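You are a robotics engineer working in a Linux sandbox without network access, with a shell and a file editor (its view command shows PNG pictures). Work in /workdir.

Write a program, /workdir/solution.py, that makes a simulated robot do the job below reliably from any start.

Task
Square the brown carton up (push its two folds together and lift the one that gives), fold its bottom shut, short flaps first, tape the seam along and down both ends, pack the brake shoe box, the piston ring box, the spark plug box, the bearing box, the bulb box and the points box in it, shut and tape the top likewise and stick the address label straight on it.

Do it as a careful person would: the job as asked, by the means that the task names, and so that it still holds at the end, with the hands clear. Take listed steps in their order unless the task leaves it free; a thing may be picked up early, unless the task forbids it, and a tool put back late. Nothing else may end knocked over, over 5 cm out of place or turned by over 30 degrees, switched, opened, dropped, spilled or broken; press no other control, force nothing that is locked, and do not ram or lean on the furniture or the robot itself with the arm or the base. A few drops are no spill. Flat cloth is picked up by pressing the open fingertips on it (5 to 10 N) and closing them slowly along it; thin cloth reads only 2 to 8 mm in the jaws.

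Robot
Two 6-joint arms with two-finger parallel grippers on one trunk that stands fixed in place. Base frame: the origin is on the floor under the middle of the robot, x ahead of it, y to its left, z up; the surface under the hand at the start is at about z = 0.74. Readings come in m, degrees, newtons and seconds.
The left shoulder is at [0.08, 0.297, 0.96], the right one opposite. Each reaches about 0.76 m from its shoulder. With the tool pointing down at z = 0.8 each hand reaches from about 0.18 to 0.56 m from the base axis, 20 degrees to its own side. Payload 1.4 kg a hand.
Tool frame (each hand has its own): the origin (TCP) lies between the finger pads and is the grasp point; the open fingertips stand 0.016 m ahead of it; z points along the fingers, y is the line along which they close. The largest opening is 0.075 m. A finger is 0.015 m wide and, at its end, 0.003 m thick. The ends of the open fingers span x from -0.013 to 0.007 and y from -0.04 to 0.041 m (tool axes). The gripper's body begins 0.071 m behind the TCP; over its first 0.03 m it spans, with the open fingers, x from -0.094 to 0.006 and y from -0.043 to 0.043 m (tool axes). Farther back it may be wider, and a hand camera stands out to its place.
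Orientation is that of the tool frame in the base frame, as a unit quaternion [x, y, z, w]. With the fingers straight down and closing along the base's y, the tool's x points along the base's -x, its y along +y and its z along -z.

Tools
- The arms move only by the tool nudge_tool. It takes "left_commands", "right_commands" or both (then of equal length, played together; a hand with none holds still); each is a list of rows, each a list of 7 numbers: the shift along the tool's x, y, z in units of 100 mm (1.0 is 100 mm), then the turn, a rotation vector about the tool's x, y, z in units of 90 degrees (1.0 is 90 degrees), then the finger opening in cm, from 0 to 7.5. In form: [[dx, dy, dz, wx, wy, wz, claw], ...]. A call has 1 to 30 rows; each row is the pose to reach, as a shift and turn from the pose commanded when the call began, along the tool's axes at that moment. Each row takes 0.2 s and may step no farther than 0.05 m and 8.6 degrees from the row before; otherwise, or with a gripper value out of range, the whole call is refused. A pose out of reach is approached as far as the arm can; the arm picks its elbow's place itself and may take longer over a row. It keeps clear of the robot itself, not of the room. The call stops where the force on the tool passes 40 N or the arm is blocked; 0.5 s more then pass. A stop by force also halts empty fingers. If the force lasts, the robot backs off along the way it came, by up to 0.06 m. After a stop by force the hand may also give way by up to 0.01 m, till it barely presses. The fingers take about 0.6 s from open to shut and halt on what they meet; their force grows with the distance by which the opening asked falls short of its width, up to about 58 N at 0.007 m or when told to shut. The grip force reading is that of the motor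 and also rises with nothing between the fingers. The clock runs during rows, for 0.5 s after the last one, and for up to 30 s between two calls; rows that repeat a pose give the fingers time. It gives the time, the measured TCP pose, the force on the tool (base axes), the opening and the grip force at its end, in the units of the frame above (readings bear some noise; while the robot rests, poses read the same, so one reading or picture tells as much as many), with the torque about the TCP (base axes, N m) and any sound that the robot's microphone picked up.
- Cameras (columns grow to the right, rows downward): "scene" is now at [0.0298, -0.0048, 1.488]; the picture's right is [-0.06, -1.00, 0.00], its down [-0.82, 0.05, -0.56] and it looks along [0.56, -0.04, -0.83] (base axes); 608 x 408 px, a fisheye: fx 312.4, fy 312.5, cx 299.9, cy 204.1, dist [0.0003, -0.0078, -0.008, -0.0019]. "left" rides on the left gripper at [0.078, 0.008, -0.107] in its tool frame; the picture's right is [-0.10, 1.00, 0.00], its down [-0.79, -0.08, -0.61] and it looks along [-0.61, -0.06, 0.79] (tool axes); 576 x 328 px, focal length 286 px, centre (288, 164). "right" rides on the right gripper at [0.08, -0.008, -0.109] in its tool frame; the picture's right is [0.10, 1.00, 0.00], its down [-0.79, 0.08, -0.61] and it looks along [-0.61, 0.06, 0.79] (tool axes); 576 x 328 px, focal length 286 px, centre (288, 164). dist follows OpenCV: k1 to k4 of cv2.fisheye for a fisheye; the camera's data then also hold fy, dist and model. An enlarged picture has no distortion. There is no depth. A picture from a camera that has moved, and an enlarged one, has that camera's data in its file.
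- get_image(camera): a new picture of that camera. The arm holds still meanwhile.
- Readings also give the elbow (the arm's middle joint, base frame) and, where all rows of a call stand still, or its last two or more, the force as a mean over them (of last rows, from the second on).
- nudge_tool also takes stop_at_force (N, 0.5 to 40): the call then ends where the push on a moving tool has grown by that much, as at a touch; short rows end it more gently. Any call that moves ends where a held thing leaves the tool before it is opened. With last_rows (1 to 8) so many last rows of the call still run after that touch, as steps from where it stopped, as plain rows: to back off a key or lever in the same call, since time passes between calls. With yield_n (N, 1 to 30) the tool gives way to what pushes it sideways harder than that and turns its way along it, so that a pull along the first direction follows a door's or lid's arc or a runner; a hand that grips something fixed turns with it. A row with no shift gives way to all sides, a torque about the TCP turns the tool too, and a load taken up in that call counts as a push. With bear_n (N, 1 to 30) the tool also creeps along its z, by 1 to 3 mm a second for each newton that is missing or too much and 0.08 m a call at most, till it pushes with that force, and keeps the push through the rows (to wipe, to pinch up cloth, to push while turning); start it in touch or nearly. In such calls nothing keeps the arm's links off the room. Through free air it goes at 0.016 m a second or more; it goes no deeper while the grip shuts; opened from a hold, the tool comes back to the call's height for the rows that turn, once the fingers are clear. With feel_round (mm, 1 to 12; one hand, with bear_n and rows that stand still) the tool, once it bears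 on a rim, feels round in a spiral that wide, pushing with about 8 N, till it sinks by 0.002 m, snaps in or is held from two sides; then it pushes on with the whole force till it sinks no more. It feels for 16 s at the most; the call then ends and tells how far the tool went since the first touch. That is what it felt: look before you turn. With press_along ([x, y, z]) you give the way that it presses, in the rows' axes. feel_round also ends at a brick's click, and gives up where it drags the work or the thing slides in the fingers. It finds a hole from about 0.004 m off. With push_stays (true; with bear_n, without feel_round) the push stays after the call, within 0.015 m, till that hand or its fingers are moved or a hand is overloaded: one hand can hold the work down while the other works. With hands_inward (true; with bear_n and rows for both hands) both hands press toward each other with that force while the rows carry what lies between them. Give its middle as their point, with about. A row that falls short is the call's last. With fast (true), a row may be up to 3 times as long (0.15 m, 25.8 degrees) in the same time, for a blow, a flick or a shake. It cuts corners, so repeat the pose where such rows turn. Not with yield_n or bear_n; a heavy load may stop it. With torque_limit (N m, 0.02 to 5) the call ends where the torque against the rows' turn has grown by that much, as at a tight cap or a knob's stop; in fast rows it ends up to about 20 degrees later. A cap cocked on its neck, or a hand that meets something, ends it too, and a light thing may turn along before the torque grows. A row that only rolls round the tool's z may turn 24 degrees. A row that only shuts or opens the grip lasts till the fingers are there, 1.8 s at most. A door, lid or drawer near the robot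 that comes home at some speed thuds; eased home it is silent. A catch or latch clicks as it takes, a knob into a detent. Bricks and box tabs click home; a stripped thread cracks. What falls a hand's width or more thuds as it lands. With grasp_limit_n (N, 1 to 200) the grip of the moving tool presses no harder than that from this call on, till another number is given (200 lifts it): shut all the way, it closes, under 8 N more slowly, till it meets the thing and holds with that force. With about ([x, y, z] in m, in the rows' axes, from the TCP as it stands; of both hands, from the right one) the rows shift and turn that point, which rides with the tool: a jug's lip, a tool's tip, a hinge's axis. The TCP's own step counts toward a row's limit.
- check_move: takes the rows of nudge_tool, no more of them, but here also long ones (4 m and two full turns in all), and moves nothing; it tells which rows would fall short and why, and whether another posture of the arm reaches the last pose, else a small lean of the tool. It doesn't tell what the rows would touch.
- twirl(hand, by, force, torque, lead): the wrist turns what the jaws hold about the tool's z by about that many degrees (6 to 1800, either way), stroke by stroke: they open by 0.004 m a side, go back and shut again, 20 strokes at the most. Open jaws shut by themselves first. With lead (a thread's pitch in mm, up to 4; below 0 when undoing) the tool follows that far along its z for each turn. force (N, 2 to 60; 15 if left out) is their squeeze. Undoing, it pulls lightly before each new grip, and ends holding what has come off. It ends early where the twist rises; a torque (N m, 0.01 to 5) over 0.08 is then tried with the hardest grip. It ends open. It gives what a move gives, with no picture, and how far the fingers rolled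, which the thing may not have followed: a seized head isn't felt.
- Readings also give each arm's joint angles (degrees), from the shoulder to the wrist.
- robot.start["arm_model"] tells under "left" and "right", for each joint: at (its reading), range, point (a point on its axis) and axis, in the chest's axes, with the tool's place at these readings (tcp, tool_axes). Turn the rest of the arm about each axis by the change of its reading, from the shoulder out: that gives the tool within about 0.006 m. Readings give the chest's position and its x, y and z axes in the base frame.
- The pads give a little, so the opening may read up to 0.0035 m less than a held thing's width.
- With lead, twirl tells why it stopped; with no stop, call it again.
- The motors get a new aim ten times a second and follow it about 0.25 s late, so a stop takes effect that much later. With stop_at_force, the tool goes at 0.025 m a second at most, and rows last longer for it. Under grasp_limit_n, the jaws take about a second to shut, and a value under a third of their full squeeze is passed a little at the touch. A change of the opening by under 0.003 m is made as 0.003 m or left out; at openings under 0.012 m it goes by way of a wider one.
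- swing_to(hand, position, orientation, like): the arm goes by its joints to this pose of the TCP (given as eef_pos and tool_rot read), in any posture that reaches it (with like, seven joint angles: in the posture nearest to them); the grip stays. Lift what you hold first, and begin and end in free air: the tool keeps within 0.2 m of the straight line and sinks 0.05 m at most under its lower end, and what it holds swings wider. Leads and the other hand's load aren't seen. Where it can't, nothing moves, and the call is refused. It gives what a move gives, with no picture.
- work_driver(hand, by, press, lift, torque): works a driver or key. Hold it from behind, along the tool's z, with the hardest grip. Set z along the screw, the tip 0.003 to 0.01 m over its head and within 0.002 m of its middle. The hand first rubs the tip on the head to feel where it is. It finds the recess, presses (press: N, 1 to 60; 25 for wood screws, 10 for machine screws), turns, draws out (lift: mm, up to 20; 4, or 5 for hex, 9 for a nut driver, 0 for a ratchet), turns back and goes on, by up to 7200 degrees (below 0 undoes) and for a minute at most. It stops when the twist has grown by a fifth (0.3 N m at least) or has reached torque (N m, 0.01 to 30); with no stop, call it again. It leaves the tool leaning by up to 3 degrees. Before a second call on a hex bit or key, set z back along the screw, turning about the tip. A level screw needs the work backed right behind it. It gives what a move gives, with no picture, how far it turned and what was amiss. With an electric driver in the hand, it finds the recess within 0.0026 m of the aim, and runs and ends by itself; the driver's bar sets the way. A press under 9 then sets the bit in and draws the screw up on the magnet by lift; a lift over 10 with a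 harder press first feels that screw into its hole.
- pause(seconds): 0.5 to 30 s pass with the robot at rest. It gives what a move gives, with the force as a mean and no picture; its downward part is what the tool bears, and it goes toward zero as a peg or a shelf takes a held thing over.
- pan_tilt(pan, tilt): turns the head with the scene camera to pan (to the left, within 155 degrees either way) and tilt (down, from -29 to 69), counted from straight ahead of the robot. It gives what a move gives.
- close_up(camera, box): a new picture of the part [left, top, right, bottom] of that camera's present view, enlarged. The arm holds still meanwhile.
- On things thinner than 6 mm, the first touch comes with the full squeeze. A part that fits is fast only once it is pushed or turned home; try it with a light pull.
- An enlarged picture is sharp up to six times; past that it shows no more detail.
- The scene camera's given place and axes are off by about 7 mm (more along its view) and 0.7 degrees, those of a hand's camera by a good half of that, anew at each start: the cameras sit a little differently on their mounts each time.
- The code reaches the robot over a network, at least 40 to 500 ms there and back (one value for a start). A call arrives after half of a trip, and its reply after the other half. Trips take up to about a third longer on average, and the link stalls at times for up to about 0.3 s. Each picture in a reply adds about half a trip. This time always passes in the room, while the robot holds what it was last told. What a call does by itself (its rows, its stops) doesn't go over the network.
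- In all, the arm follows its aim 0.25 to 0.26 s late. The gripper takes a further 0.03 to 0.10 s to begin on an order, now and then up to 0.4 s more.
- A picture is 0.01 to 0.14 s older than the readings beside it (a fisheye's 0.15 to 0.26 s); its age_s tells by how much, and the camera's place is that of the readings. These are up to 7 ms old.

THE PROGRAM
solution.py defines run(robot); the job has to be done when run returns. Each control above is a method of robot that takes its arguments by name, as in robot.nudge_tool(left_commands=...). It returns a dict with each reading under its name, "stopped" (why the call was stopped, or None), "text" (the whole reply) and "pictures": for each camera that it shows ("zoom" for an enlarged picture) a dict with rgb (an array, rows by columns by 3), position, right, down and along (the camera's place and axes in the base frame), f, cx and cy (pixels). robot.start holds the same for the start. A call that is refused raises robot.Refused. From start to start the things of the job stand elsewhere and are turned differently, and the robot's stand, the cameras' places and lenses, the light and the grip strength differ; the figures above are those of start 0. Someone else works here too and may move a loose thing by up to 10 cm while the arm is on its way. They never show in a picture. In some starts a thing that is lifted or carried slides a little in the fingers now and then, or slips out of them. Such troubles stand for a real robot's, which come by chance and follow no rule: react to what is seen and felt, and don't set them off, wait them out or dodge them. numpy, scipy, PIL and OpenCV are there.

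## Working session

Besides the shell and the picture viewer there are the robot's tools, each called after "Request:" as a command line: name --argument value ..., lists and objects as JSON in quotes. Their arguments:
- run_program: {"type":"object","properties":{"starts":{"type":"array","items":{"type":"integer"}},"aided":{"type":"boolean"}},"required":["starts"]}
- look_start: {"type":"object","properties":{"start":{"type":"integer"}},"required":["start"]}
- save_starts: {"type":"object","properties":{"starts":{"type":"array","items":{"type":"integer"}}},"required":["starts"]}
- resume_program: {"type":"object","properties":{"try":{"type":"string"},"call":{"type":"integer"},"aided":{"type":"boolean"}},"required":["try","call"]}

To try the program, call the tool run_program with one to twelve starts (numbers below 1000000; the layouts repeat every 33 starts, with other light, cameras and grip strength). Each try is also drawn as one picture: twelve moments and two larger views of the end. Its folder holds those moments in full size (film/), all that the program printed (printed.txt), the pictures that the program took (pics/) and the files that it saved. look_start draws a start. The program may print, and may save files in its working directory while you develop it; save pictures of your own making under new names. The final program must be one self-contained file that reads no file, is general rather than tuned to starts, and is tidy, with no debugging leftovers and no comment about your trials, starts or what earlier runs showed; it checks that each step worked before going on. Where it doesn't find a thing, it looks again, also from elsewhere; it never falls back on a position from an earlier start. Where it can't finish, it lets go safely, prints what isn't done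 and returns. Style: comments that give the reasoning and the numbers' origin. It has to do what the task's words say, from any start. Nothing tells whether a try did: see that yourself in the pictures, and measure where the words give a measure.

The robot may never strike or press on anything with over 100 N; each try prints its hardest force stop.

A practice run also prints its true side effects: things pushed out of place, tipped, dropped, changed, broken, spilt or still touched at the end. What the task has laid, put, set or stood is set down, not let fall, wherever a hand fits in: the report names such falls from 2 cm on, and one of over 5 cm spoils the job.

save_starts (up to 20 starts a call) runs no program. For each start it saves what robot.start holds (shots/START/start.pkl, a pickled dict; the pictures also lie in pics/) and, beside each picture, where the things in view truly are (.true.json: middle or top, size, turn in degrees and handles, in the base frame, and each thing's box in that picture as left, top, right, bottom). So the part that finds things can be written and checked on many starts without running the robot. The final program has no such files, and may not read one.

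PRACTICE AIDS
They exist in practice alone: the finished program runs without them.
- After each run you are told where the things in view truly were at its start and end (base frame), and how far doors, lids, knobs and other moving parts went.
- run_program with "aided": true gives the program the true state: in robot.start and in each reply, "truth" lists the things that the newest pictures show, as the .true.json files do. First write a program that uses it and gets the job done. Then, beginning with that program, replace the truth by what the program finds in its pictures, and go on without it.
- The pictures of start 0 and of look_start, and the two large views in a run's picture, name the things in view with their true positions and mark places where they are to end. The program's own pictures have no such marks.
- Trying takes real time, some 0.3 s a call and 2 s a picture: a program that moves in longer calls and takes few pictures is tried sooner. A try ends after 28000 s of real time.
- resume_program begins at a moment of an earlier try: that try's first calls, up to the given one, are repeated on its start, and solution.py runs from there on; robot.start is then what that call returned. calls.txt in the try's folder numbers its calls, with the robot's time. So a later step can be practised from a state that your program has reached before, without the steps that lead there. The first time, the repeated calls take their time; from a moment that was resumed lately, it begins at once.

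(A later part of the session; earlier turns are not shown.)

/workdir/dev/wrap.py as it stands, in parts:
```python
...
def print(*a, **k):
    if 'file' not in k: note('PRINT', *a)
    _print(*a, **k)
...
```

Request:
run_program --starts '[209,210,211,212,213,214,215,216,217,218]'

```text
start 209: the program ran to its end; ended at 1766 s after 949 calls; force stops 0; side effects: none; picture: runs/150_start209/film.png
truly, at the start (base frame, m): brown carton middle [0.478, 0.055, 0.742], turned -90.0 degrees; brake shoe box middle [0.62, 0.401, 0.758], turned -93.0 degrees; brown carton inside top [0.433, 0.055, 0.818], turned -90.0 degrees; piston ring box middle [0.654, 0.241, 0.749], turned -121.0 degrees; spark plug box middle [0.365, 0.434, 0.753], turned 88.0 degrees; bearing box middle [0.521, 0.319, 0.751], turned -44.0 degrees; bulb box middle [0.48, 0.427, 0.759], turned -176.0 degrees; points box middle [0.334, 0.266, 0.752], turned -171.0 degrees; address label middle [0.593, -0.425, 0.815], turned -90.0 degrees; brown carton back bottom flap middle [0.389, -0.095, 0.751], turned to 0.0 degrees (shut 90.0, open 0.0); brown carton front bottom flap middle [0.389, 0.055, 0.742], turned to 0.0 degrees (shut 90.0, open 0.0); brown carton left bottom flap middle [0.393, 0.09, 0.748], turned to 0.0 degrees (shut 90.0, open 0.0); brown carton back wall middle [0.478, -0.095, 0.751], turned to 178.0 degrees (shut 90.0, open 0.0); brown carton left wall middle [0.478, 0.09, 0.748], turned to 2.0 degrees (shut 90.0, open 0.0); steel plate middle [0.443, 0.64, 0.753], turned -80.0 degrees; brown carton back top flap middle [0.567, -0.095, 0.751], turned to 0.0 degrees (shut 90.0, open 0.0)
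truly, at the end (base frame, m): brown carton middle [0.389, 0.093, 0.792], turned 33.0 degrees; piston ring box middle [0.446, 0.009, 0.814], turned 33.0 degrees; address label middle [0.439, 0.004, 0.845], turned -57.0 degrees; red tape gun middle [0.514, -0.294, 0.769], turned 6.0 degrees; label feeder middle [0.619, -0.425, 0.777], turned -90.0 degrees; brown carton back top flap middle [0.452, -0.004, 0.843], turned to 90.2 degrees (shut 90.0, open 0.0); brown carton left top flap middle [0.369, -0.012, 0.839], turned to 90.7 degrees (shut 90.0, open 0.0); brown carton back wall middle [0.473, -0.036, 0.792], turned to 90.0 degrees (shut 90.0, open 0.0)
truly, parts that move: brown carton back bottom flap turns from 90 (shut) to 0 (open) degrees: 0 at the start, -2.2 to 90.4 on the way, 90 at the end; brown carton front bottom flap turns from 90 (shut) to 0 (open) degrees: 0 at the start, -2.4 to 90.4 on the way, 90 at the end; brown carton left bottom flap turns from 90 (shut) to 0 (open) degrees: 0 at the start, 0 to 155.9 on the way, 89.7 at the end; brown carton back wall turns from 90 (shut) to 0 (open) degrees: 178 at the start, 45 to 178 on the way, 90 at the end; brown carton left wall turns from 90 (shut) to 0 (open) degrees: 2 at the start, 2 to 135 on the way, 90 at the end; brown carton back top flap turns from 90 (shut) to 0 (open) degrees: 0 at the start, 0 to 90.4 on the way, 90.2 at the end; brown carton left top flap turns from 90 (shut) to 0 (open) degrees: 0 at the start, 0 to 152.4 on the way, 90.7 at the end; brown carton front top flap turns from 90 (shut) to 0 (open) degrees: 0 at the start, -0.4 to 90.3 on the way, 90.2 at the end
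a long flap has not given way; trying again
Done.

start 210: the program ran to its end; ended at 1695 s after 1041 calls; force stops 1, the hardest at 40 N; side effects: none; picture: runs/150_start210/film.png
truly, at the start (base frame, m): brake shoe box middle [0.701, 0.342, 0.758], turned -92.0 degrees; brown carton inside top [0.457, 0.102, 0.818], turned -110.0 degrees; piston ring box middle [0.329, 0.297, 0.749], turned 8.0 degrees; spark plug box middle [0.437, 0.347, 0.753], turned -145.0 degrees; bearing box middle [0.548, 0.272, 0.751], turned -22.0 degrees; bulb box middle [0.441, 0.262, 0.759], turned -177.0 degrees; points box middle [0.664, 0.02, 0.752], turned -126.0 degrees; address label middle [0.586, -0.444, 0.815], turned -97.0 degrees; brown carton back bottom flap middle [0.365, -0.024, 0.751], turned to 0.0 degrees (shut 90.0, open 0.0); brown carton back wall middle [0.448, -0.054, 0.751], turned to 178.0 degrees (shut 90.0, open 0.0); brown carton front bottom flap middle [0.416, 0.117, 0.742], turned to 0.0 degrees (shut 90.0, open 0.0); brown carton left bottom flap middle [0.431, 0.149, 0.748], turned to 0.0 degrees (shut 90.0, open 0.0); brown carton back top flap middle [0.532, -0.085, 0.751], turned to 0.0 degrees (shut 90.0, open 0.0); brown carton left wall middle [0.511, 0.12, 0.748], turned to 2.0 degrees (shut 90.0, open 0.0); brown carton front top flap middle [0.583, 0.056, 0.742], turned to 0.0 degrees (shut 90.0, open 0.0); red tape gun middle [0.499, -0.273, 0.769], turned 6.0 degrees
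truly, at the end (base frame, m): brown carton middle [0.381, 0.083, 0.792], turned 39.0 degrees; piston ring box middle [0.451, 0.002, 0.814], turned -51.0 degrees; address label middle [0.441, 0.011, 0.846], turned -50.0 degrees; red tape gun middle [0.497, -0.272, 0.769], turned 6.0 degrees; label feeder middle [0.612, -0.448, 0.777], turned -97.0 degrees; brown carton back top flap middle [0.458, -0.002, 0.843], turned to 90.2 degrees (shut 90.0, open 0.0); brown carton left top flap middle [0.373, -0.019, 0.839], turned to 90.6 degrees (shut 90.0, open 0.0); brown carton back wall middle [0.482, -0.032, 0.792], turned to 92.6 degrees (shut 90.0, open 0.0)
truly, parts that move: brown carton back bottom flap turns from 90 (shut) to 0 (open) degrees: 0 at the start, -1.8 to 90.3 on the way, 90 at the end; brown carton back wall turns from 90 (shut) to 0 (open) degrees: 178 at the start, 45 to 178 on the way, 92.6 at the end; brown carton front bottom flap turns from 90 (shut) to 0 (open) degrees: 0 at the start, -0.4 to 90.4 on the way, 90 at the end; brown carton left bottom flap turns from 90 (shut) to 0 (open) degrees: 0 at the start, 0 to 156.4 on the way, 89.7 at the end; brown carton back top flap turns from 90 (shut) to 0 (open) degrees: 0 at the start, 0 to 90.3 on the way, 90.2 at the end; brown carton left wall turns from 90 (shut) to 0 (open) degrees: 2 at the start, 2 to 135 on the way, 87.4 at the end; brown carton front top flap turns from 90 (shut) to 0 (open) degrees: 0 at the start, -0.2 to 90.3 on the way, 90.2 at the end; brown carton left top flap turns from 90 (shut) to 0 (open) degrees: 0 at the start, 0 to 152.5 on the way, 90.6 at the end
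stopped in row 16 (right hand): the force on the tool passed its limit at 40 N (the readings are from after the stop); the commanded pose is now the measured one; trying again
the carton has moved; trying again
Done.

start 211: the program ran to its end; ended at 1524 s after 919 calls; force stops 0; side effects: none; picture: runs/150_start211/film.png
truly, at the start (base frame, m): brown carton middle [0.376, -0.017, 0.742], turned -75.0 degrees; brake shoe box middle [0.443, 0.394, 0.758], turned -107.0 degrees; brown carton inside top [0.333, -0.029, 0.818], turned -75.0 degrees; piston ring box middle [0.562, 0.238, 0.749], turned -1.0 degrees; spark plug box middle [0.692, 0.299, 0.753], turned 95.0 degrees; bearing box middle [0.317, 0.161, 0.751], turned 114.0 degrees; bulb box middle [0.452, 0.258, 0.759], turned 130.0 degrees; points box middle [0.543, 0.126, 0.752], turned 26.0 degrees; brown carton back bottom flap middle [0.33, -0.185, 0.751], turned to 0.0 degrees (shut 90.0, open 0.0); brown carton front bottom flap middle [0.29, -0.04, 0.742], turned to 0.0 degrees (shut 90.0, open 0.0); brown carton left bottom flap middle [0.285, -0.005, 0.748], turned to 0.0 degrees (shut 90.0, open 0.0); brown carton back wall middle [0.415, -0.162, 0.751], turned to 178.0 degrees (shut 90.0, open 0.0); brown carton left wall middle [0.367, 0.017, 0.748], turned to 2.0 degrees (shut 90.0, open 0.0); brown carton back top flap middle [0.501, -0.138, 0.751], turned to 0.0 degrees (shut 90.0, open 0.0); brown carton front top flap middle [0.462, 0.006, 0.742], turned to 0.0 degrees (shut 90.0, open 0.0); brown carton left top flap middle [0.449, 0.039, 0.748], turned to 0.0 degrees (shut 90.0, open 0.0)
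truly, at the end (base frame, m): brown carton middle [0.509, 0.021, 0.792], turned -99.0 degrees; piston ring box middle [0.404, 0.033, 0.814], turned -98.0 degrees; address label middle [0.453, 0.03, 0.845], turned -8.0 degrees; red tape gun middle [0.47, -0.347, 0.769], turned 1.0 degrees; brown carton right top flap middle [0.42, -0.042, 0.839], turned to 90.0 degrees (shut 90.0, open 0.0); label feeder middle [0.551, -0.492, 0.777], turned -74.0 degrees; brown carton right wall middle [0.415, -0.08, 0.792], turned to 87.4 degrees (shut 90.0, open 0.0); steel plate middle [0.543, 0.59, 0.753], turned -60.0 degrees; plate rest middle [0.468, 0.59, 0.746], turned -90.0 degrees; steel plate middle [0.393, 0.59, 0.753], turned -80.0 degrees; brown carton front top flap middle [0.471, 0.027, 0.843], turned to 90.3 degrees (shut 90.0, open 0.0)
truly, parts that move: brown carton back bottom flap turns from 90 (shut) to 0 (open) degrees: 0 at the start, -3.2 to 90.3 on the way, 90 at the end; brown carton front bottom flap turns from 90 (shut) to 0 (open) degrees: 0 at the start, -1.3 to 90.3 on the way, 90 at the end; brown carton left bottom flap turns from 90 (shut) to 0 (open) degrees: 0 at the start, 0 to 152.6 on the way, 89.7 at the end; brown carton back wall turns from 90 (shut) to 0 (open) degrees: 178 at the start, 45 to 178 on the way, 92.6 at the end; brown carton left wall turns from 90 (shut) to 0 (open) degrees: 2 at the start, 2 to 135 on the way, 87.4 at the end; brown carton back top flap turns from 90 (shut) to 0 (open) degrees: 0 at the start, -0.1 to 90.3 on the way, 90.2 at the end; brown carton front top flap turns from 90 (shut) to 0 (open) degrees: 0 at the start, 0 to 90.3 on the way, 90.3 at the end; brown carton left top flap turns from 90 (shut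) to 0 (open) degrees: 0 at the start, 0 to 152.4 on the way, 90.4 at the end
Done.

start 212: the program ran to its end; ended at 2405 s after 1250 calls; force stops 0; side effects: none; picture: runs/150_start212/film.png
truly, at the start (base frame, m): brown carton middle [0.383, 0.077, 0.742], turned -77.0 degrees; brake shoe box middle [0.527, 0.4, 0.758], turned 1.0 degrees; brown carton inside top [0.339, 0.067, 0.818], turned -77.0 degrees; piston ring box middle [0.52, 0.306, 0.749], turned 87.0 degrees; spark plug box middle [0.401, 0.445, 0.753], turned -42.0 degrees; bearing box middle [0.609, 0.11, 0.751], turned 81.0 degrees; bulb box middle [0.339, 0.272, 0.759], turned 37.0 degrees; points box middle [0.701, 0.329, 0.752], turned -59.0 degrees; address label middle [0.456, -0.399, 0.815], turned -85.0 degrees; brown carton back bottom flap middle [0.33, -0.089, 0.751], turned to 0.0 degrees (shut 90.0, open 0.0); brown carton front bottom flap middle [0.296, 0.057, 0.742], turned to 0.0 degrees (shut 90.0, open 0.0); brown carton left bottom flap middle [0.292, 0.092, 0.748], turned to 0.0 degrees (shut 90.0, open 0.0); brown carton back wall middle [0.416, -0.069, 0.751], turned to 178.0 degrees (shut 90.0, open 0.0); brown carton left wall middle [0.375, 0.111, 0.748], turned to 2.0 degrees (shut 90.0, open 0.0); brown carton back top flap middle [0.503, -0.049, 0.751], turned to 0.0 degrees (shut 90.0, open 0.0); brown carton left top flap middle [0.458, 0.13, 0.748], turned to 0.0 degrees (shut 90.0, open 0.0)
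truly, at the end (base frame, m): brown carton middle [0.36, 0.061, 0.792], turned 53.0 degrees; piston ring box middle [0.446, 0.003, 0.814], turned 145.0 degrees; address label middle [0.437, 0.001, 0.845], turned -35.0 degrees; label feeder middle [0.482, -0.397, 0.777], turned -85.0 degrees; red tape gun middle [0.493, -0.221, 0.769], turned 7.0 degrees; brown carton left top flap middle [0.378, -0.04, 0.839], turned to 90.7 degrees (shut 90.0, open 0.0); brown carton back top flap middle [0.456, -0.003, 0.843], turned to 90.2 degrees (shut 90.0, open 0.0); brown carton left wall middle [0.357, -0.072, 0.792], turned to 87.5 degrees (shut 90.0, open 0.0); brown carton back wall middle [0.487, -0.025, 0.792], turned to 92.5 degrees (shut 90.0, open 0.0)
truly, parts that move: brown carton back bottom flap turns from 90 (shut) to 0 (open) degrees: 0 at the start, -1.5 to 90.4 on the way, 90 at the end; brown carton front bottom flap turns from 90 (shut) to 0 (open) degrees: 0 at the start, -1.8 to 90.4 on the way, 90 at the end; brown carton left bottom flap turns from 90 (shut) to 0 (open) degrees: 0 at the start, 0 to 151.6 on the way, 89.7 at the end; brown carton back wall turns from 90 (shut) to 0 (open) degrees: 178 at the start, 45 to 178 on the way, 92.5 at the end; brown carton left wall turns from 90 (shut) to 0 (open) degrees: 2 at the start, 2 to 135 on the way, 87.5 at the end; brown carton back top flap turns from 90 (shut) to 0 (open) degrees: 0 at the start, 0 to 90.3 on the way, 90.2 at the end; brown carton left top flap turns from 90 (shut) to 0 (open) degrees: 0 at the start, 0 to 152.4 on the way, 90.7 at the end; brown carton front top flap turns from 90 (shut) to 0 (open) degrees: 0 at the start, -0.9 to 90.4 on the way, 90.2 at the end
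the tape has not been laid in one piece; trying again
the tape has not been laid in one piece; trying again
the tape has not been laid in one piece; trying again
Done.

start 213: the program ran to its end; ended at 1707 s after 1045 calls; force stops 0; side effects: none; picture: runs/150_start213/film.png
truly, at the start (base frame, m): brown carton middle [0.426, 0.153, 0.742], turned -75.0 degrees; brake shoe box middle [0.557, 0.459, 0.758], turned 180.0 degrees; brown carton inside top [0.383, 0.142, 0.818], turned -75.0 degrees; piston ring box middle [0.523, 0.353, 0.749], turned 65.0 degrees; spark plug box middle [0.441, 0.538, 0.753], turned 25.0 degrees; bearing box middle [0.311, 0.493, 0.751], turned 51.0 degrees; bulb box middle [0.247, 0.301, 0.759], turned -62.0 degrees; points box middle [0.427, 0.383, 0.752], turned -93.0 degrees; address label middle [0.563, -0.333, 0.815], turned -107.0 degrees; brown carton back bottom flap middle [0.38, -0.015, 0.751], turned to 0.0 degrees (shut 90.0, open 0.0); brown carton left bottom flap middle [0.335, 0.165, 0.748], turned to 0.0 degrees (shut 90.0, open 0.0); brown carton front bottom flap middle [0.34, 0.13, 0.742], turned to 0.0 degrees (shut 90.0, open 0.0); brown carton left wall middle [0.417, 0.187, 0.748], turned to 2.0 degrees (shut 90.0, open 0.0); brown carton back wall middle [0.465, 0.009, 0.751], turned to 178.0 degrees (shut 90.0, open 0.0); brown carton left top flap middle [0.499, 0.209, 0.748], turned to 0.0 degrees (shut 90.0, open 0.0); red tape gun middle [0.438, -0.179, 0.769], turned 0.0 degrees
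truly, at the end (base frame, m): brown carton middle [0.387, 0.102, 0.792], turned 34.0 degrees; piston ring box middle [0.447, 0.02, 0.814], turned 125.0 degrees; address label middle [0.44, 0.02, 0.845], turned -56.0 degrees; label feeder middle [0.588, -0.34, 0.777], turned -107.0 degrees; red tape gun middle [0.439, -0.18, 0.769], turned 0.0 degrees; brown carton back top flap middle [0.457, 0.01, 0.843], turned to 90.3 degrees (shut 90.0, open 0.0); brown carton left top flap middle [0.371, 0.0, 0.839], turned to 90.4 degrees (shut 90.0, open 0.0)
truly, parts that move: brown carton back bottom flap turns from 90 (shut) to 0 (open) degrees: 0 at the start, -3.8 to 90.4 on the way, 90 at the end; brown carton left bottom flap turns from 90 (shut) to 0 (open) degrees: 0 at the start, 0 to 147.8 on the way, 89.7 at the end; brown carton front bottom flap turns from 90 (shut) to 0 (open) degrees: 0 at the start, -2.1 to 90.4 on the way, 90 at the end; brown carton left wall turns from 90 (shut) to 0 (open) degrees: 2 at the start, 2 to 135 on the way, 87.6 at the end; brown carton back wall turns from 90 (shut) to 0 (open) degrees: 178 at the start, 45 to 178 on the way, 92.4 at the end; brown carton left top flap turns from 90 (shut) to 0 (open) degrees: 0 at the start, 0 to 152.4 on the way, 90.4 at the end; brown carton front top flap turns from 90 (shut) to 0 (open) degrees: 0 at the start, -0.3 to 90.3 on the way, 90.2 at the end; brown carton back top flap turns from 90 (shut) to 0 (open) degrees: 0 at the start, -0.5 to 90.4 on the way, 90.3 at the end
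the brake shoe box does not go down into the carton; trying again
stopped in row 7 (left hand): the held thing left the tool; the commanded pose is now the measured one; trying again
the tape gun has moved; trying again
Done.

start 214: the program ran to its end; ended at 1571 s after 941 calls; force stops 0; side effects: none; picture: runs/150_start214/film.png
truly, at the start (base frame, m): brown carton middle [0.478, 0.055, 0.742], turned -90.0 degrees; brake shoe box middle [0.702, 0.267, 0.758], turned -40.0 degrees; brown carton inside top [0.433, 0.055, 0.818], turned -90.0 degrees; piston ring box middle [0.66, 0.136, 0.749], turned -119.0 degrees; spark plug box middle [0.548, 0.355, 0.753], turned -97.0 degrees; bearing box middle [0.644, 0.369, 0.751], turned 108.0 degrees; bulb box middle [0.497, 0.206, 0.759], turned -33.0 degrees; points box middle [0.497, 0.454, 0.752], turned -10.0 degrees; address label middle [0.593, -0.425, 0.815], turned -90.0 degrees; brown carton left bottom flap middle [0.393, 0.09, 0.748], turned to 0.0 degrees (shut 90.0, open 0.0); brown carton back bottom flap middle [0.389, -0.095, 0.751], turned to 0.0 degrees (shut 90.0, open 0.0); brown carton front bottom flap middle [0.389, 0.055, 0.742], turned to 0.0 degrees (shut 90.0, open 0.0); brown carton left wall middle [0.478, 0.09, 0.748], turned to 2.0 degrees (shut 90.0, open 0.0); brown carton back wall middle [0.478, -0.095, 0.751], turned to 178.0 degrees (shut 90.0, open 0.0); brown carton left top flap middle [0.563, 0.09, 0.748], turned to 0.0 degrees (shut 90.0, open 0.0); brown carton back top flap middle [0.567, -0.095, 0.751], turned to 0.0 degrees (shut 90.0, open 0.0)
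truly, at the end (base frame, m): brown carton middle [0.392, 0.093, 0.792], turned 32.0 degrees; piston ring box middle [0.453, 0.004, 0.814], turned 35.0 degrees; address label middle [0.448, 0.011, 0.845], turned -59.0 degrees; red tape gun middle [0.516, -0.292, 0.769], turned 9.0 degrees; label feeder middle [0.619, -0.425, 0.777], turned -90.0 degrees; brown carton back top flap middle [0.458, -0.002, 0.843], turned to 90.2 degrees (shut 90.0, open 0.0); brown carton left top flap middle [0.371, -0.009, 0.839], turned to 90.2 degrees (shut 90.0, open 0.0); brown carton back wall middle [0.478, -0.034, 0.792], turned to 92.6 degrees (shut 90.0, open 0.0)
truly, parts that move: brown carton left bottom flap turns from 90 (shut) to 0 (open) degrees: 0 at the start, 0 to 154.3 on the way, 89.7 at the end; brown carton back bottom flap turns from 90 (shut) to 0 (open) degrees: 0 at the start, -1.1 to 90.3 on the way, 90 at the end; brown carton front bottom flap turns from 90 (shut) to 0 (open) degrees: 0 at the start, -1.6 to 90.4 on the way, 90 at the end; brown carton left wall turns from 90 (shut) to 0 (open) degrees: 2 at the start, 2 to 135 on the way, 87.4 at the end; brown carton back wall turns from 90 (shut) to 0 (open) degrees: 178 at the start, 45 to 178 on the way, 92.6 at the end; brown carton left top flap turns from 90 (shut) to 0 (open) degrees: 0 at the start, 0 to 152.3 on the way, 90.2 at the end; brown carton back top flap turns from 90 (shut) to 0 (open) degrees: 0 at the start, -0.3 to 90.3 on the way, 90.2 at the end; brown carton front top flap turns from 90 (shut) to 0 (open) degrees: 0 at the start, -0.4 to 90.3 on the way, 90.2 at the end
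Done.

start 215: the program ran to its end; ended at 1590 s after 980 calls; force stops 0; side effects: none; picture: runs/150_start215/film.png
truly, at the start (base frame, m): brown carton middle [0.528, 0.105, 0.742], turned -90.0 degrees; brake shoe box middle [0.647, 0.413, 0.758], turned 80.0 degrees; brown carton inside top [0.483, 0.105, 0.818], turned -90.0 degrees; piston ring box middle [0.58, 0.277, 0.749], turned -112.0 degrees; spark plug box middle [0.748, 0.395, 0.753], turned 109.0 degrees; bearing box middle [0.477, 0.321, 0.751], turned 9.0 degrees; bulb box middle [0.397, 0.301, 0.759], turned -64.0 degrees; points box middle [0.398, 0.459, 0.752], turned -26.0 degrees; address label middle [0.643, -0.375, 0.815], turned -90.0 degrees; brown carton left bottom flap middle [0.443, 0.14, 0.748], turned to 0.0 degrees (shut 90.0, open 0.0); brown carton back bottom flap middle [0.439, -0.045, 0.751], turned to 0.0 degrees (shut 90.0, open 0.0); brown carton front bottom flap middle [0.439, 0.105, 0.742], turned to 0.0 degrees (shut 90.0, open 0.0); brown carton right bottom flap middle [0.443, -0.08, 0.744], turned to -0.0 degrees (shut 90.0, open 0.0); brown carton left wall middle [0.528, 0.14, 0.748], turned to 2.0 degrees (shut 90.0, open 0.0); brown carton back wall middle [0.528, -0.045, 0.751], turned to 178.0 degrees (shut 90.0, open 0.0); brown carton left top flap middle [0.613, 0.14, 0.748], turned to 0.0 degrees (shut 90.0, open 0.0)
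truly, at the end (base frame, m): brown carton middle [0.406, 0.093, 0.792], turned 33.0 degrees; piston ring box middle [0.467, 0.006, 0.814], turned 125.0 degrees; address label middle [0.455, 0.009, 0.845], turned -58.0 degrees; red tape gun middle [0.56, -0.249, 0.769], turned 2.0 degrees; label feeder middle [0.669, -0.375, 0.777], turned -90.0 degrees; brown carton back top flap middle [0.474, -0.001, 0.843], turned to 90.2 degrees (shut 90.0, open 0.0); brown carton left top flap middle [0.388, -0.009, 0.839], turned to 90.5 degrees (shut 90.0, open 0.0); brown carton back wall middle [0.495, -0.033, 0.792], turned to 92.6 degrees (shut 90.0, open 0.0)
truly, parts that move: brown carton left bottom flap turns from 90 (shut) to 0 (open) degrees: 0 at the start, 0 to 151 on the way, 89.7 at the end; brown carton back bottom flap turns from 90 (shut) to 0 (open) degrees: 0 at the start, -2.5 to 90.3 on the way, 90 at the end; brown carton front bottom flap turns from 90 (shut) to 0 (open) degrees: 0 at the start, -3.2 to 90.3 on the way, 90 at the end; brown carton right bottom flap turns from 90 (shut) to 0 (open) degrees: -0 at the start, -0 to 151.1 on the way, 89.7 at the end; brown carton left wall turns from 90 (shut) to 0 (open) degrees: 2 at the start, 2 to 135 on the way, 87.4 at the end; brown carton back wall turns from 90 (shut) to 0 (open) degrees: 178 at the start, 45 to 178 on the way, 92.6 at the end; brown carton left top flap turns from 90 (shut) to 0 (open) degrees: 0 at the start, -0.1 to 152.4 on the way, 90.5 at the end; brown carton front top flap turns from 90 (shut) to 0 (open) degrees: 0 at the start, -0.1 to 90.3 on the way, 90.2 at the end
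the bulb box has moved; trying again
Done.

start 216: the program ran to its end; ended at 1697 s after 952 calls; force stops 0; side effects: none; picture: runs/150_start216/film.png
truly, at the start (base frame, m): brown carton middle [0.378, 0.005, 0.742], turned -90.0 degrees; brake shoe box middle [0.608, 0.226, 0.758], turned 41.0 degrees; brown carton inside top [0.333, 0.005, 0.818], turned -90.0 degrees; piston ring box middle [0.499, 0.166, 0.749], turned -126.0 degrees; spark plug box middle [0.327, 0.182, 0.753], turned -88.0 degrees; bearing box middle [0.391, 0.372, 0.751], turned 23.0 degrees; bulb box middle [0.38, 0.288, 0.759], turned 16.0 degrees; points box middle [0.259, 0.257, 0.752], turned -100.0 degrees; address label middle [0.493, -0.475, 0.815], turned -90.0 degrees; brown carton back bottom flap middle [0.289, -0.145, 0.751], turned to 0.0 degrees (shut 90.0, open 0.0); brown carton front bottom flap middle [0.289, 0.005, 0.742], turned to 0.0 degrees (shut 90.0, open 0.0); brown carton left bottom flap middle [0.293, 0.04, 0.748], turned to 0.0 degrees (shut 90.0, open 0.0); brown carton back wall middle [0.378, -0.145, 0.751], turned to 178.0 degrees (shut 90.0, open 0.0); brown carton left wall middle [0.378, 0.04, 0.748], turned to 2.0 degrees (shut 90.0, open 0.0); brown carton back top flap middle [0.467, -0.145, 0.751], turned to 0.0 degrees (shut 90.0, open 0.0); brown carton front top flap middle [0.467, 0.005, 0.742], turned to 0.0 degrees (shut 90.0, open 0.0)
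truly, at the end (base frame, m): brown carton middle [0.385, 0.089, 0.792], turned 38.0 degrees; piston ring box middle [0.444, 0.018, 0.814], turned -53.0 degrees; address label middle [0.439, 0.006, 0.846], turned -52.0 degrees; red tape gun middle [0.412, -0.349, 0.769], turned 4.0 degrees; label feeder middle [0.519, -0.475, 0.777], turned -90.0 degrees; brown carton back top flap middle [0.456, -0.002, 0.843], turned to 90.2 degrees (shut 90.0, open 0.0); brown carton left top flap middle [0.375, -0.017, 0.839], turned to 90.5 degrees (shut 90.0, open 0.0); brown carton back wall middle [0.48, -0.031, 0.792], turned to 89.8 degrees (shut 90.0, open 0.0); steel plate middle [0.493, 0.59, 0.753], turned -60.0 degrees; plate rest middle [0.418, 0.59, 0.746], turned -90.0 degrees; carton leaflet middle [0.717, -0.07, 0.873], turned -90.0 degrees; brown carton left wall middle [0.345, -0.041, 0.792], turned to 90.2 degrees (shut 90.0, open 0.0)
truly, parts that move: brown carton back bottom flap turns from 90 (shut) to 0 (open) degrees: 0 at the start, -3.1 to 90.4 on the way, 90 at the end; brown carton front bottom flap turns from 90 (shut) to 0 (open) degrees: 0 at the start, -3.9 to 90.4 on the way, 90 at the end; brown carton left bottom flap turns from 90 (shut) to 0 (open) degrees: 0 at the start, 0 to 153 on the way, 89.7 at the end; brown carton back wall turns from 90 (shut) to 0 (open) degrees: 178 at the start, 45 to 178 on the way, 89.8 at the end; brown carton left wall turns from 90 (shut) to 0 (open) degrees: 2 at the start, 2 to 135 on the way, 90.2 at the end; brown carton back top flap turns from 90 (shut) to 0 (open) degrees: 0 at the start, 0 to 90.4 on the way, 90.2 at the end; brown carton front top flap turns from 90 (shut) to 0 (open) degrees: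 0 at the start, -0.9 to 90.3 on the way, 90.2 at the end; brown carton left top flap turns from 90 (shut) to 0 (open) degrees: 0 at the start, 0 to 152.4 on the way, 90.5 at the end
the brake shoe box has moved; trying again
stopped in row 5 (left hand): the held thing left the tool; the commanded pose is now the measured one; trying again
a long flap has not given way; trying again
Done.

start 217: the program ran to its end; ended at 1744 s after 918 calls; force stops 0; side effects: none; picture: runs/150_start217/film.png
truly, at the start (base frame, m): brown carton middle [0.399, 0.054, 0.742], turned -74.0 degrees; brake shoe box middle [0.324, 0.484, 0.758], turned -91.0 degrees; brown carton inside top [0.356, 0.042, 0.818], turned -74.0 degrees; piston ring box middle [0.346, 0.249, 0.749], turned -127.0 degrees; spark plug box middle [0.462, 0.333, 0.753], turned -139.0 degrees; bearing box middle [0.646, 0.318, 0.751], turned 66.0 degrees; bulb box middle [0.256, 0.397, 0.759], turned 94.0 degrees; points box middle [0.563, 0.23, 0.752], turned 142.0 degrees; address label middle [0.512, -0.449, 0.815], turned -94.0 degrees; brown carton front bottom flap middle [0.313, 0.03, 0.742], turned to 0.0 degrees (shut 90.0, open 0.0); brown carton left bottom flap middle [0.308, 0.065, 0.748], turned to 0.0 degrees (shut 90.0, open 0.0); brown carton back bottom flap middle [0.353, -0.114, 0.751], turned to 0.0 degrees (shut 90.0, open 0.0); brown carton left wall middle [0.389, 0.088, 0.748], turned to 2.0 degrees (shut 90.0, open 0.0); brown carton back wall middle [0.439, -0.091, 0.751], turned to 178.0 degrees (shut 90.0, open 0.0); brown carton front top flap middle [0.484, 0.078, 0.742], turned to 0.0 degrees (shut 90.0, open 0.0); brown carton left top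 flap middle [0.471, 0.11, 0.748], turned to 0.0 degrees (shut 90.0, open 0.0)
truly, at the end (base frame, m): brown carton middle [0.381, 0.082, 0.792], turned 42.0 degrees; piston ring box middle [0.455, 0.006, 0.814], turned 133.0 degrees; address label middle [0.448, 0.01, 0.845], turned -47.0 degrees; red tape gun middle [0.406, -0.303, 0.769], turned 2.0 degrees; label feeder middle [0.538, -0.451, 0.777], turned -94.0 degrees; brown carton back top flap middle [0.463, 0.0, 0.843], turned to 90.2 degrees (shut 90.0, open 0.0); brown carton left top flap middle [0.379, -0.021, 0.839], turned to 91.0 degrees (shut 90.0, open 0.0); brown carton back wall middle [0.488, -0.028, 0.792], turned to 92.6 degrees (shut 90.0, open 0.0); steel plate middle [0.493, 0.64, 0.753], turned -60.0 degrees; brown carton left wall middle [0.352, -0.048, 0.792], turned to 87.4 degrees (shut 90.0, open 0.0)
truly, parts that move: brown carton front bottom flap turns from 90 (shut) to 0 (open) degrees: 0 at the start, -0.5 to 90.4 on the way, 90 at the end; brown carton left bottom flap turns from 90 (shut) to 0 (open) degrees: 0 at the start, 0 to 156.7 on the way, 89.7 at the end; brown carton back bottom flap turns from 90 (shut) to 0 (open) degrees: 0 at the start, -4.2 to 90.4 on the way, 90 at the end; brown carton left wall turns from 90 (shut) to 0 (open) degrees: 2 at the start, 2 to 135 on the way, 87.4 at the end; brown carton back wall turns from 90 (shut) to 0 (open) degrees: 178 at the start, 45 to 178 on the way, 92.6 at the end; brown carton front top flap turns from 90 (shut) to 0 (open) degrees: 0 at the start, -0.6 to 90.3 on the way, 90.2 at the end; brown carton left top flap turns from 90 (shut) to 0 (open) degrees: 0 at the start, 0 to 152.4 on the way, 91 at the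 end; brown carton back top flap turns from 90 (shut) to 0 (open) degrees: 0 at the start, -0.1 to 90.4 on the way, 90.2 at the end
the bearing box has moved; trying again
stopped in row 6 (left hand): the held thing left the tool; the commanded pose is now the measured one; trying again
Done.

start 218: the program ran to its end; ended at 1624 s after 953 calls; force stops 0; side effects: none; picture: runs/150_start218/film.png
truly, at the start (base frame, m): brown carton middle [0.332, -0.004, 0.742], turned -88.0 degrees; brake shoe box middle [0.543, 0.345, 0.758], turned -36.0 degrees; brown carton inside top [0.288, -0.006, 0.818], turned -88.0 degrees; piston ring box middle [0.503, 0.222, 0.749], turned -134.0 degrees; spark plug box middle [0.398, 0.263, 0.753], turned -32.0 degrees; bearing box middle [0.554, 0.105, 0.751], turned 5.0 degrees; bulb box middle [0.372, 0.378, 0.759], turned 149.0 degrees; points box middle [0.252, 0.191, 0.752], turned 12.0 degrees; address label middle [0.625, -0.454, 0.815], turned -52.0 degrees; brown carton front bottom flap middle [0.243, -0.007, 0.742], turned to 0.0 degrees (shut 90.0, open 0.0); brown carton left bottom flap middle [0.246, 0.028, 0.748], turned to 0.0 degrees (shut 90.0, open 0.0); brown carton back bottom flap middle [0.248, -0.157, 0.751], turned to 0.0 degrees (shut 90.0, open 0.0); brown carton left wall middle [0.331, 0.031, 0.748], turned to 2.0 degrees (shut 90.0, open 0.0); brown carton back wall middle [0.337, -0.154, 0.751], turned to 178.0 degrees (shut 90.0, open 0.0); brown carton left top flap middle [0.416, 0.034, 0.748], turned to 0.0 degrees (shut 90.0, open 0.0); brown carton front top flap middle [0.421, -0.001, 0.742], turned to 0.0 degrees (shut 90.0, open 0.0)
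truly, at the end (base frame, m): piston ring box middle [0.408, 0.028, 0.814], turned -178.0 degrees; address label middle [0.461, 0.031, 0.845], turned 4.0 degrees; red tape gun middle [0.396, -0.391, 0.769], turned -4.0 degrees; brown carton right top flap middle [0.433, -0.044, 0.839], turned to 90.0 degrees (shut 90.0, open 0.0); brown carton left top flap middle [0.433, 0.104, 0.839], turned to 90.2 degrees (shut 90.0, open 0.0); steel plate middle [0.493, 0.59, 0.753], turned -60.0 degrees; label feeder middle [0.646, -0.438, 0.777], turned -52.0 degrees; brown carton left wall middle [0.43, 0.142, 0.792], turned to 87.4 degrees (shut 90.0, open 0.0); plate rest middle [0.418, 0.59, 0.746], turned -90.0 degrees; steel plate middle [0.343, 0.59, 0.753], turned -80.0 degrees
truly, parts that move: brown carton front bottom flap turns from 90 (shut) to 0 (open) degrees: 0 at the start, -0.6 to 90.4 on the way, 90 at the end; brown carton left bottom flap turns from 90 (shut) to 0 (open) degrees: 0 at the start, 0 to 154.6 on the way, 89.7 at the end; brown carton back bottom flap turns from 90 (shut) to 0 (open) degrees: 0 at the start, -3.7 to 90.3 on the way, 90 at the end; brown carton left wall turns from 90 (shut) to 0 (open) degrees: 2 at the start, 2 to 135 on the way, 87.4 at the end; brown carton back wall turns from 90 (shut) to 0 (open) degrees: 178 at the start, 45 to 178 on the way, 92.6 at the end; brown carton left top flap turns from 90 (shut) to 0 (open) degrees: 0 at the start, 0 to 152.3 on the way, 90.2 at the end; brown carton front top flap turns from 90 (shut) to 0 (open) degrees: 0 at the start, 0 to 90.3 on the way, 90.3 at the end; brown carton back top flap turns from 90 (shut) to 0 (open) degrees: 0 at the start, 0 to 90.3 on the way, 90.2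 at the end
the piston ring box is not in the hand; trying again
Done.
```

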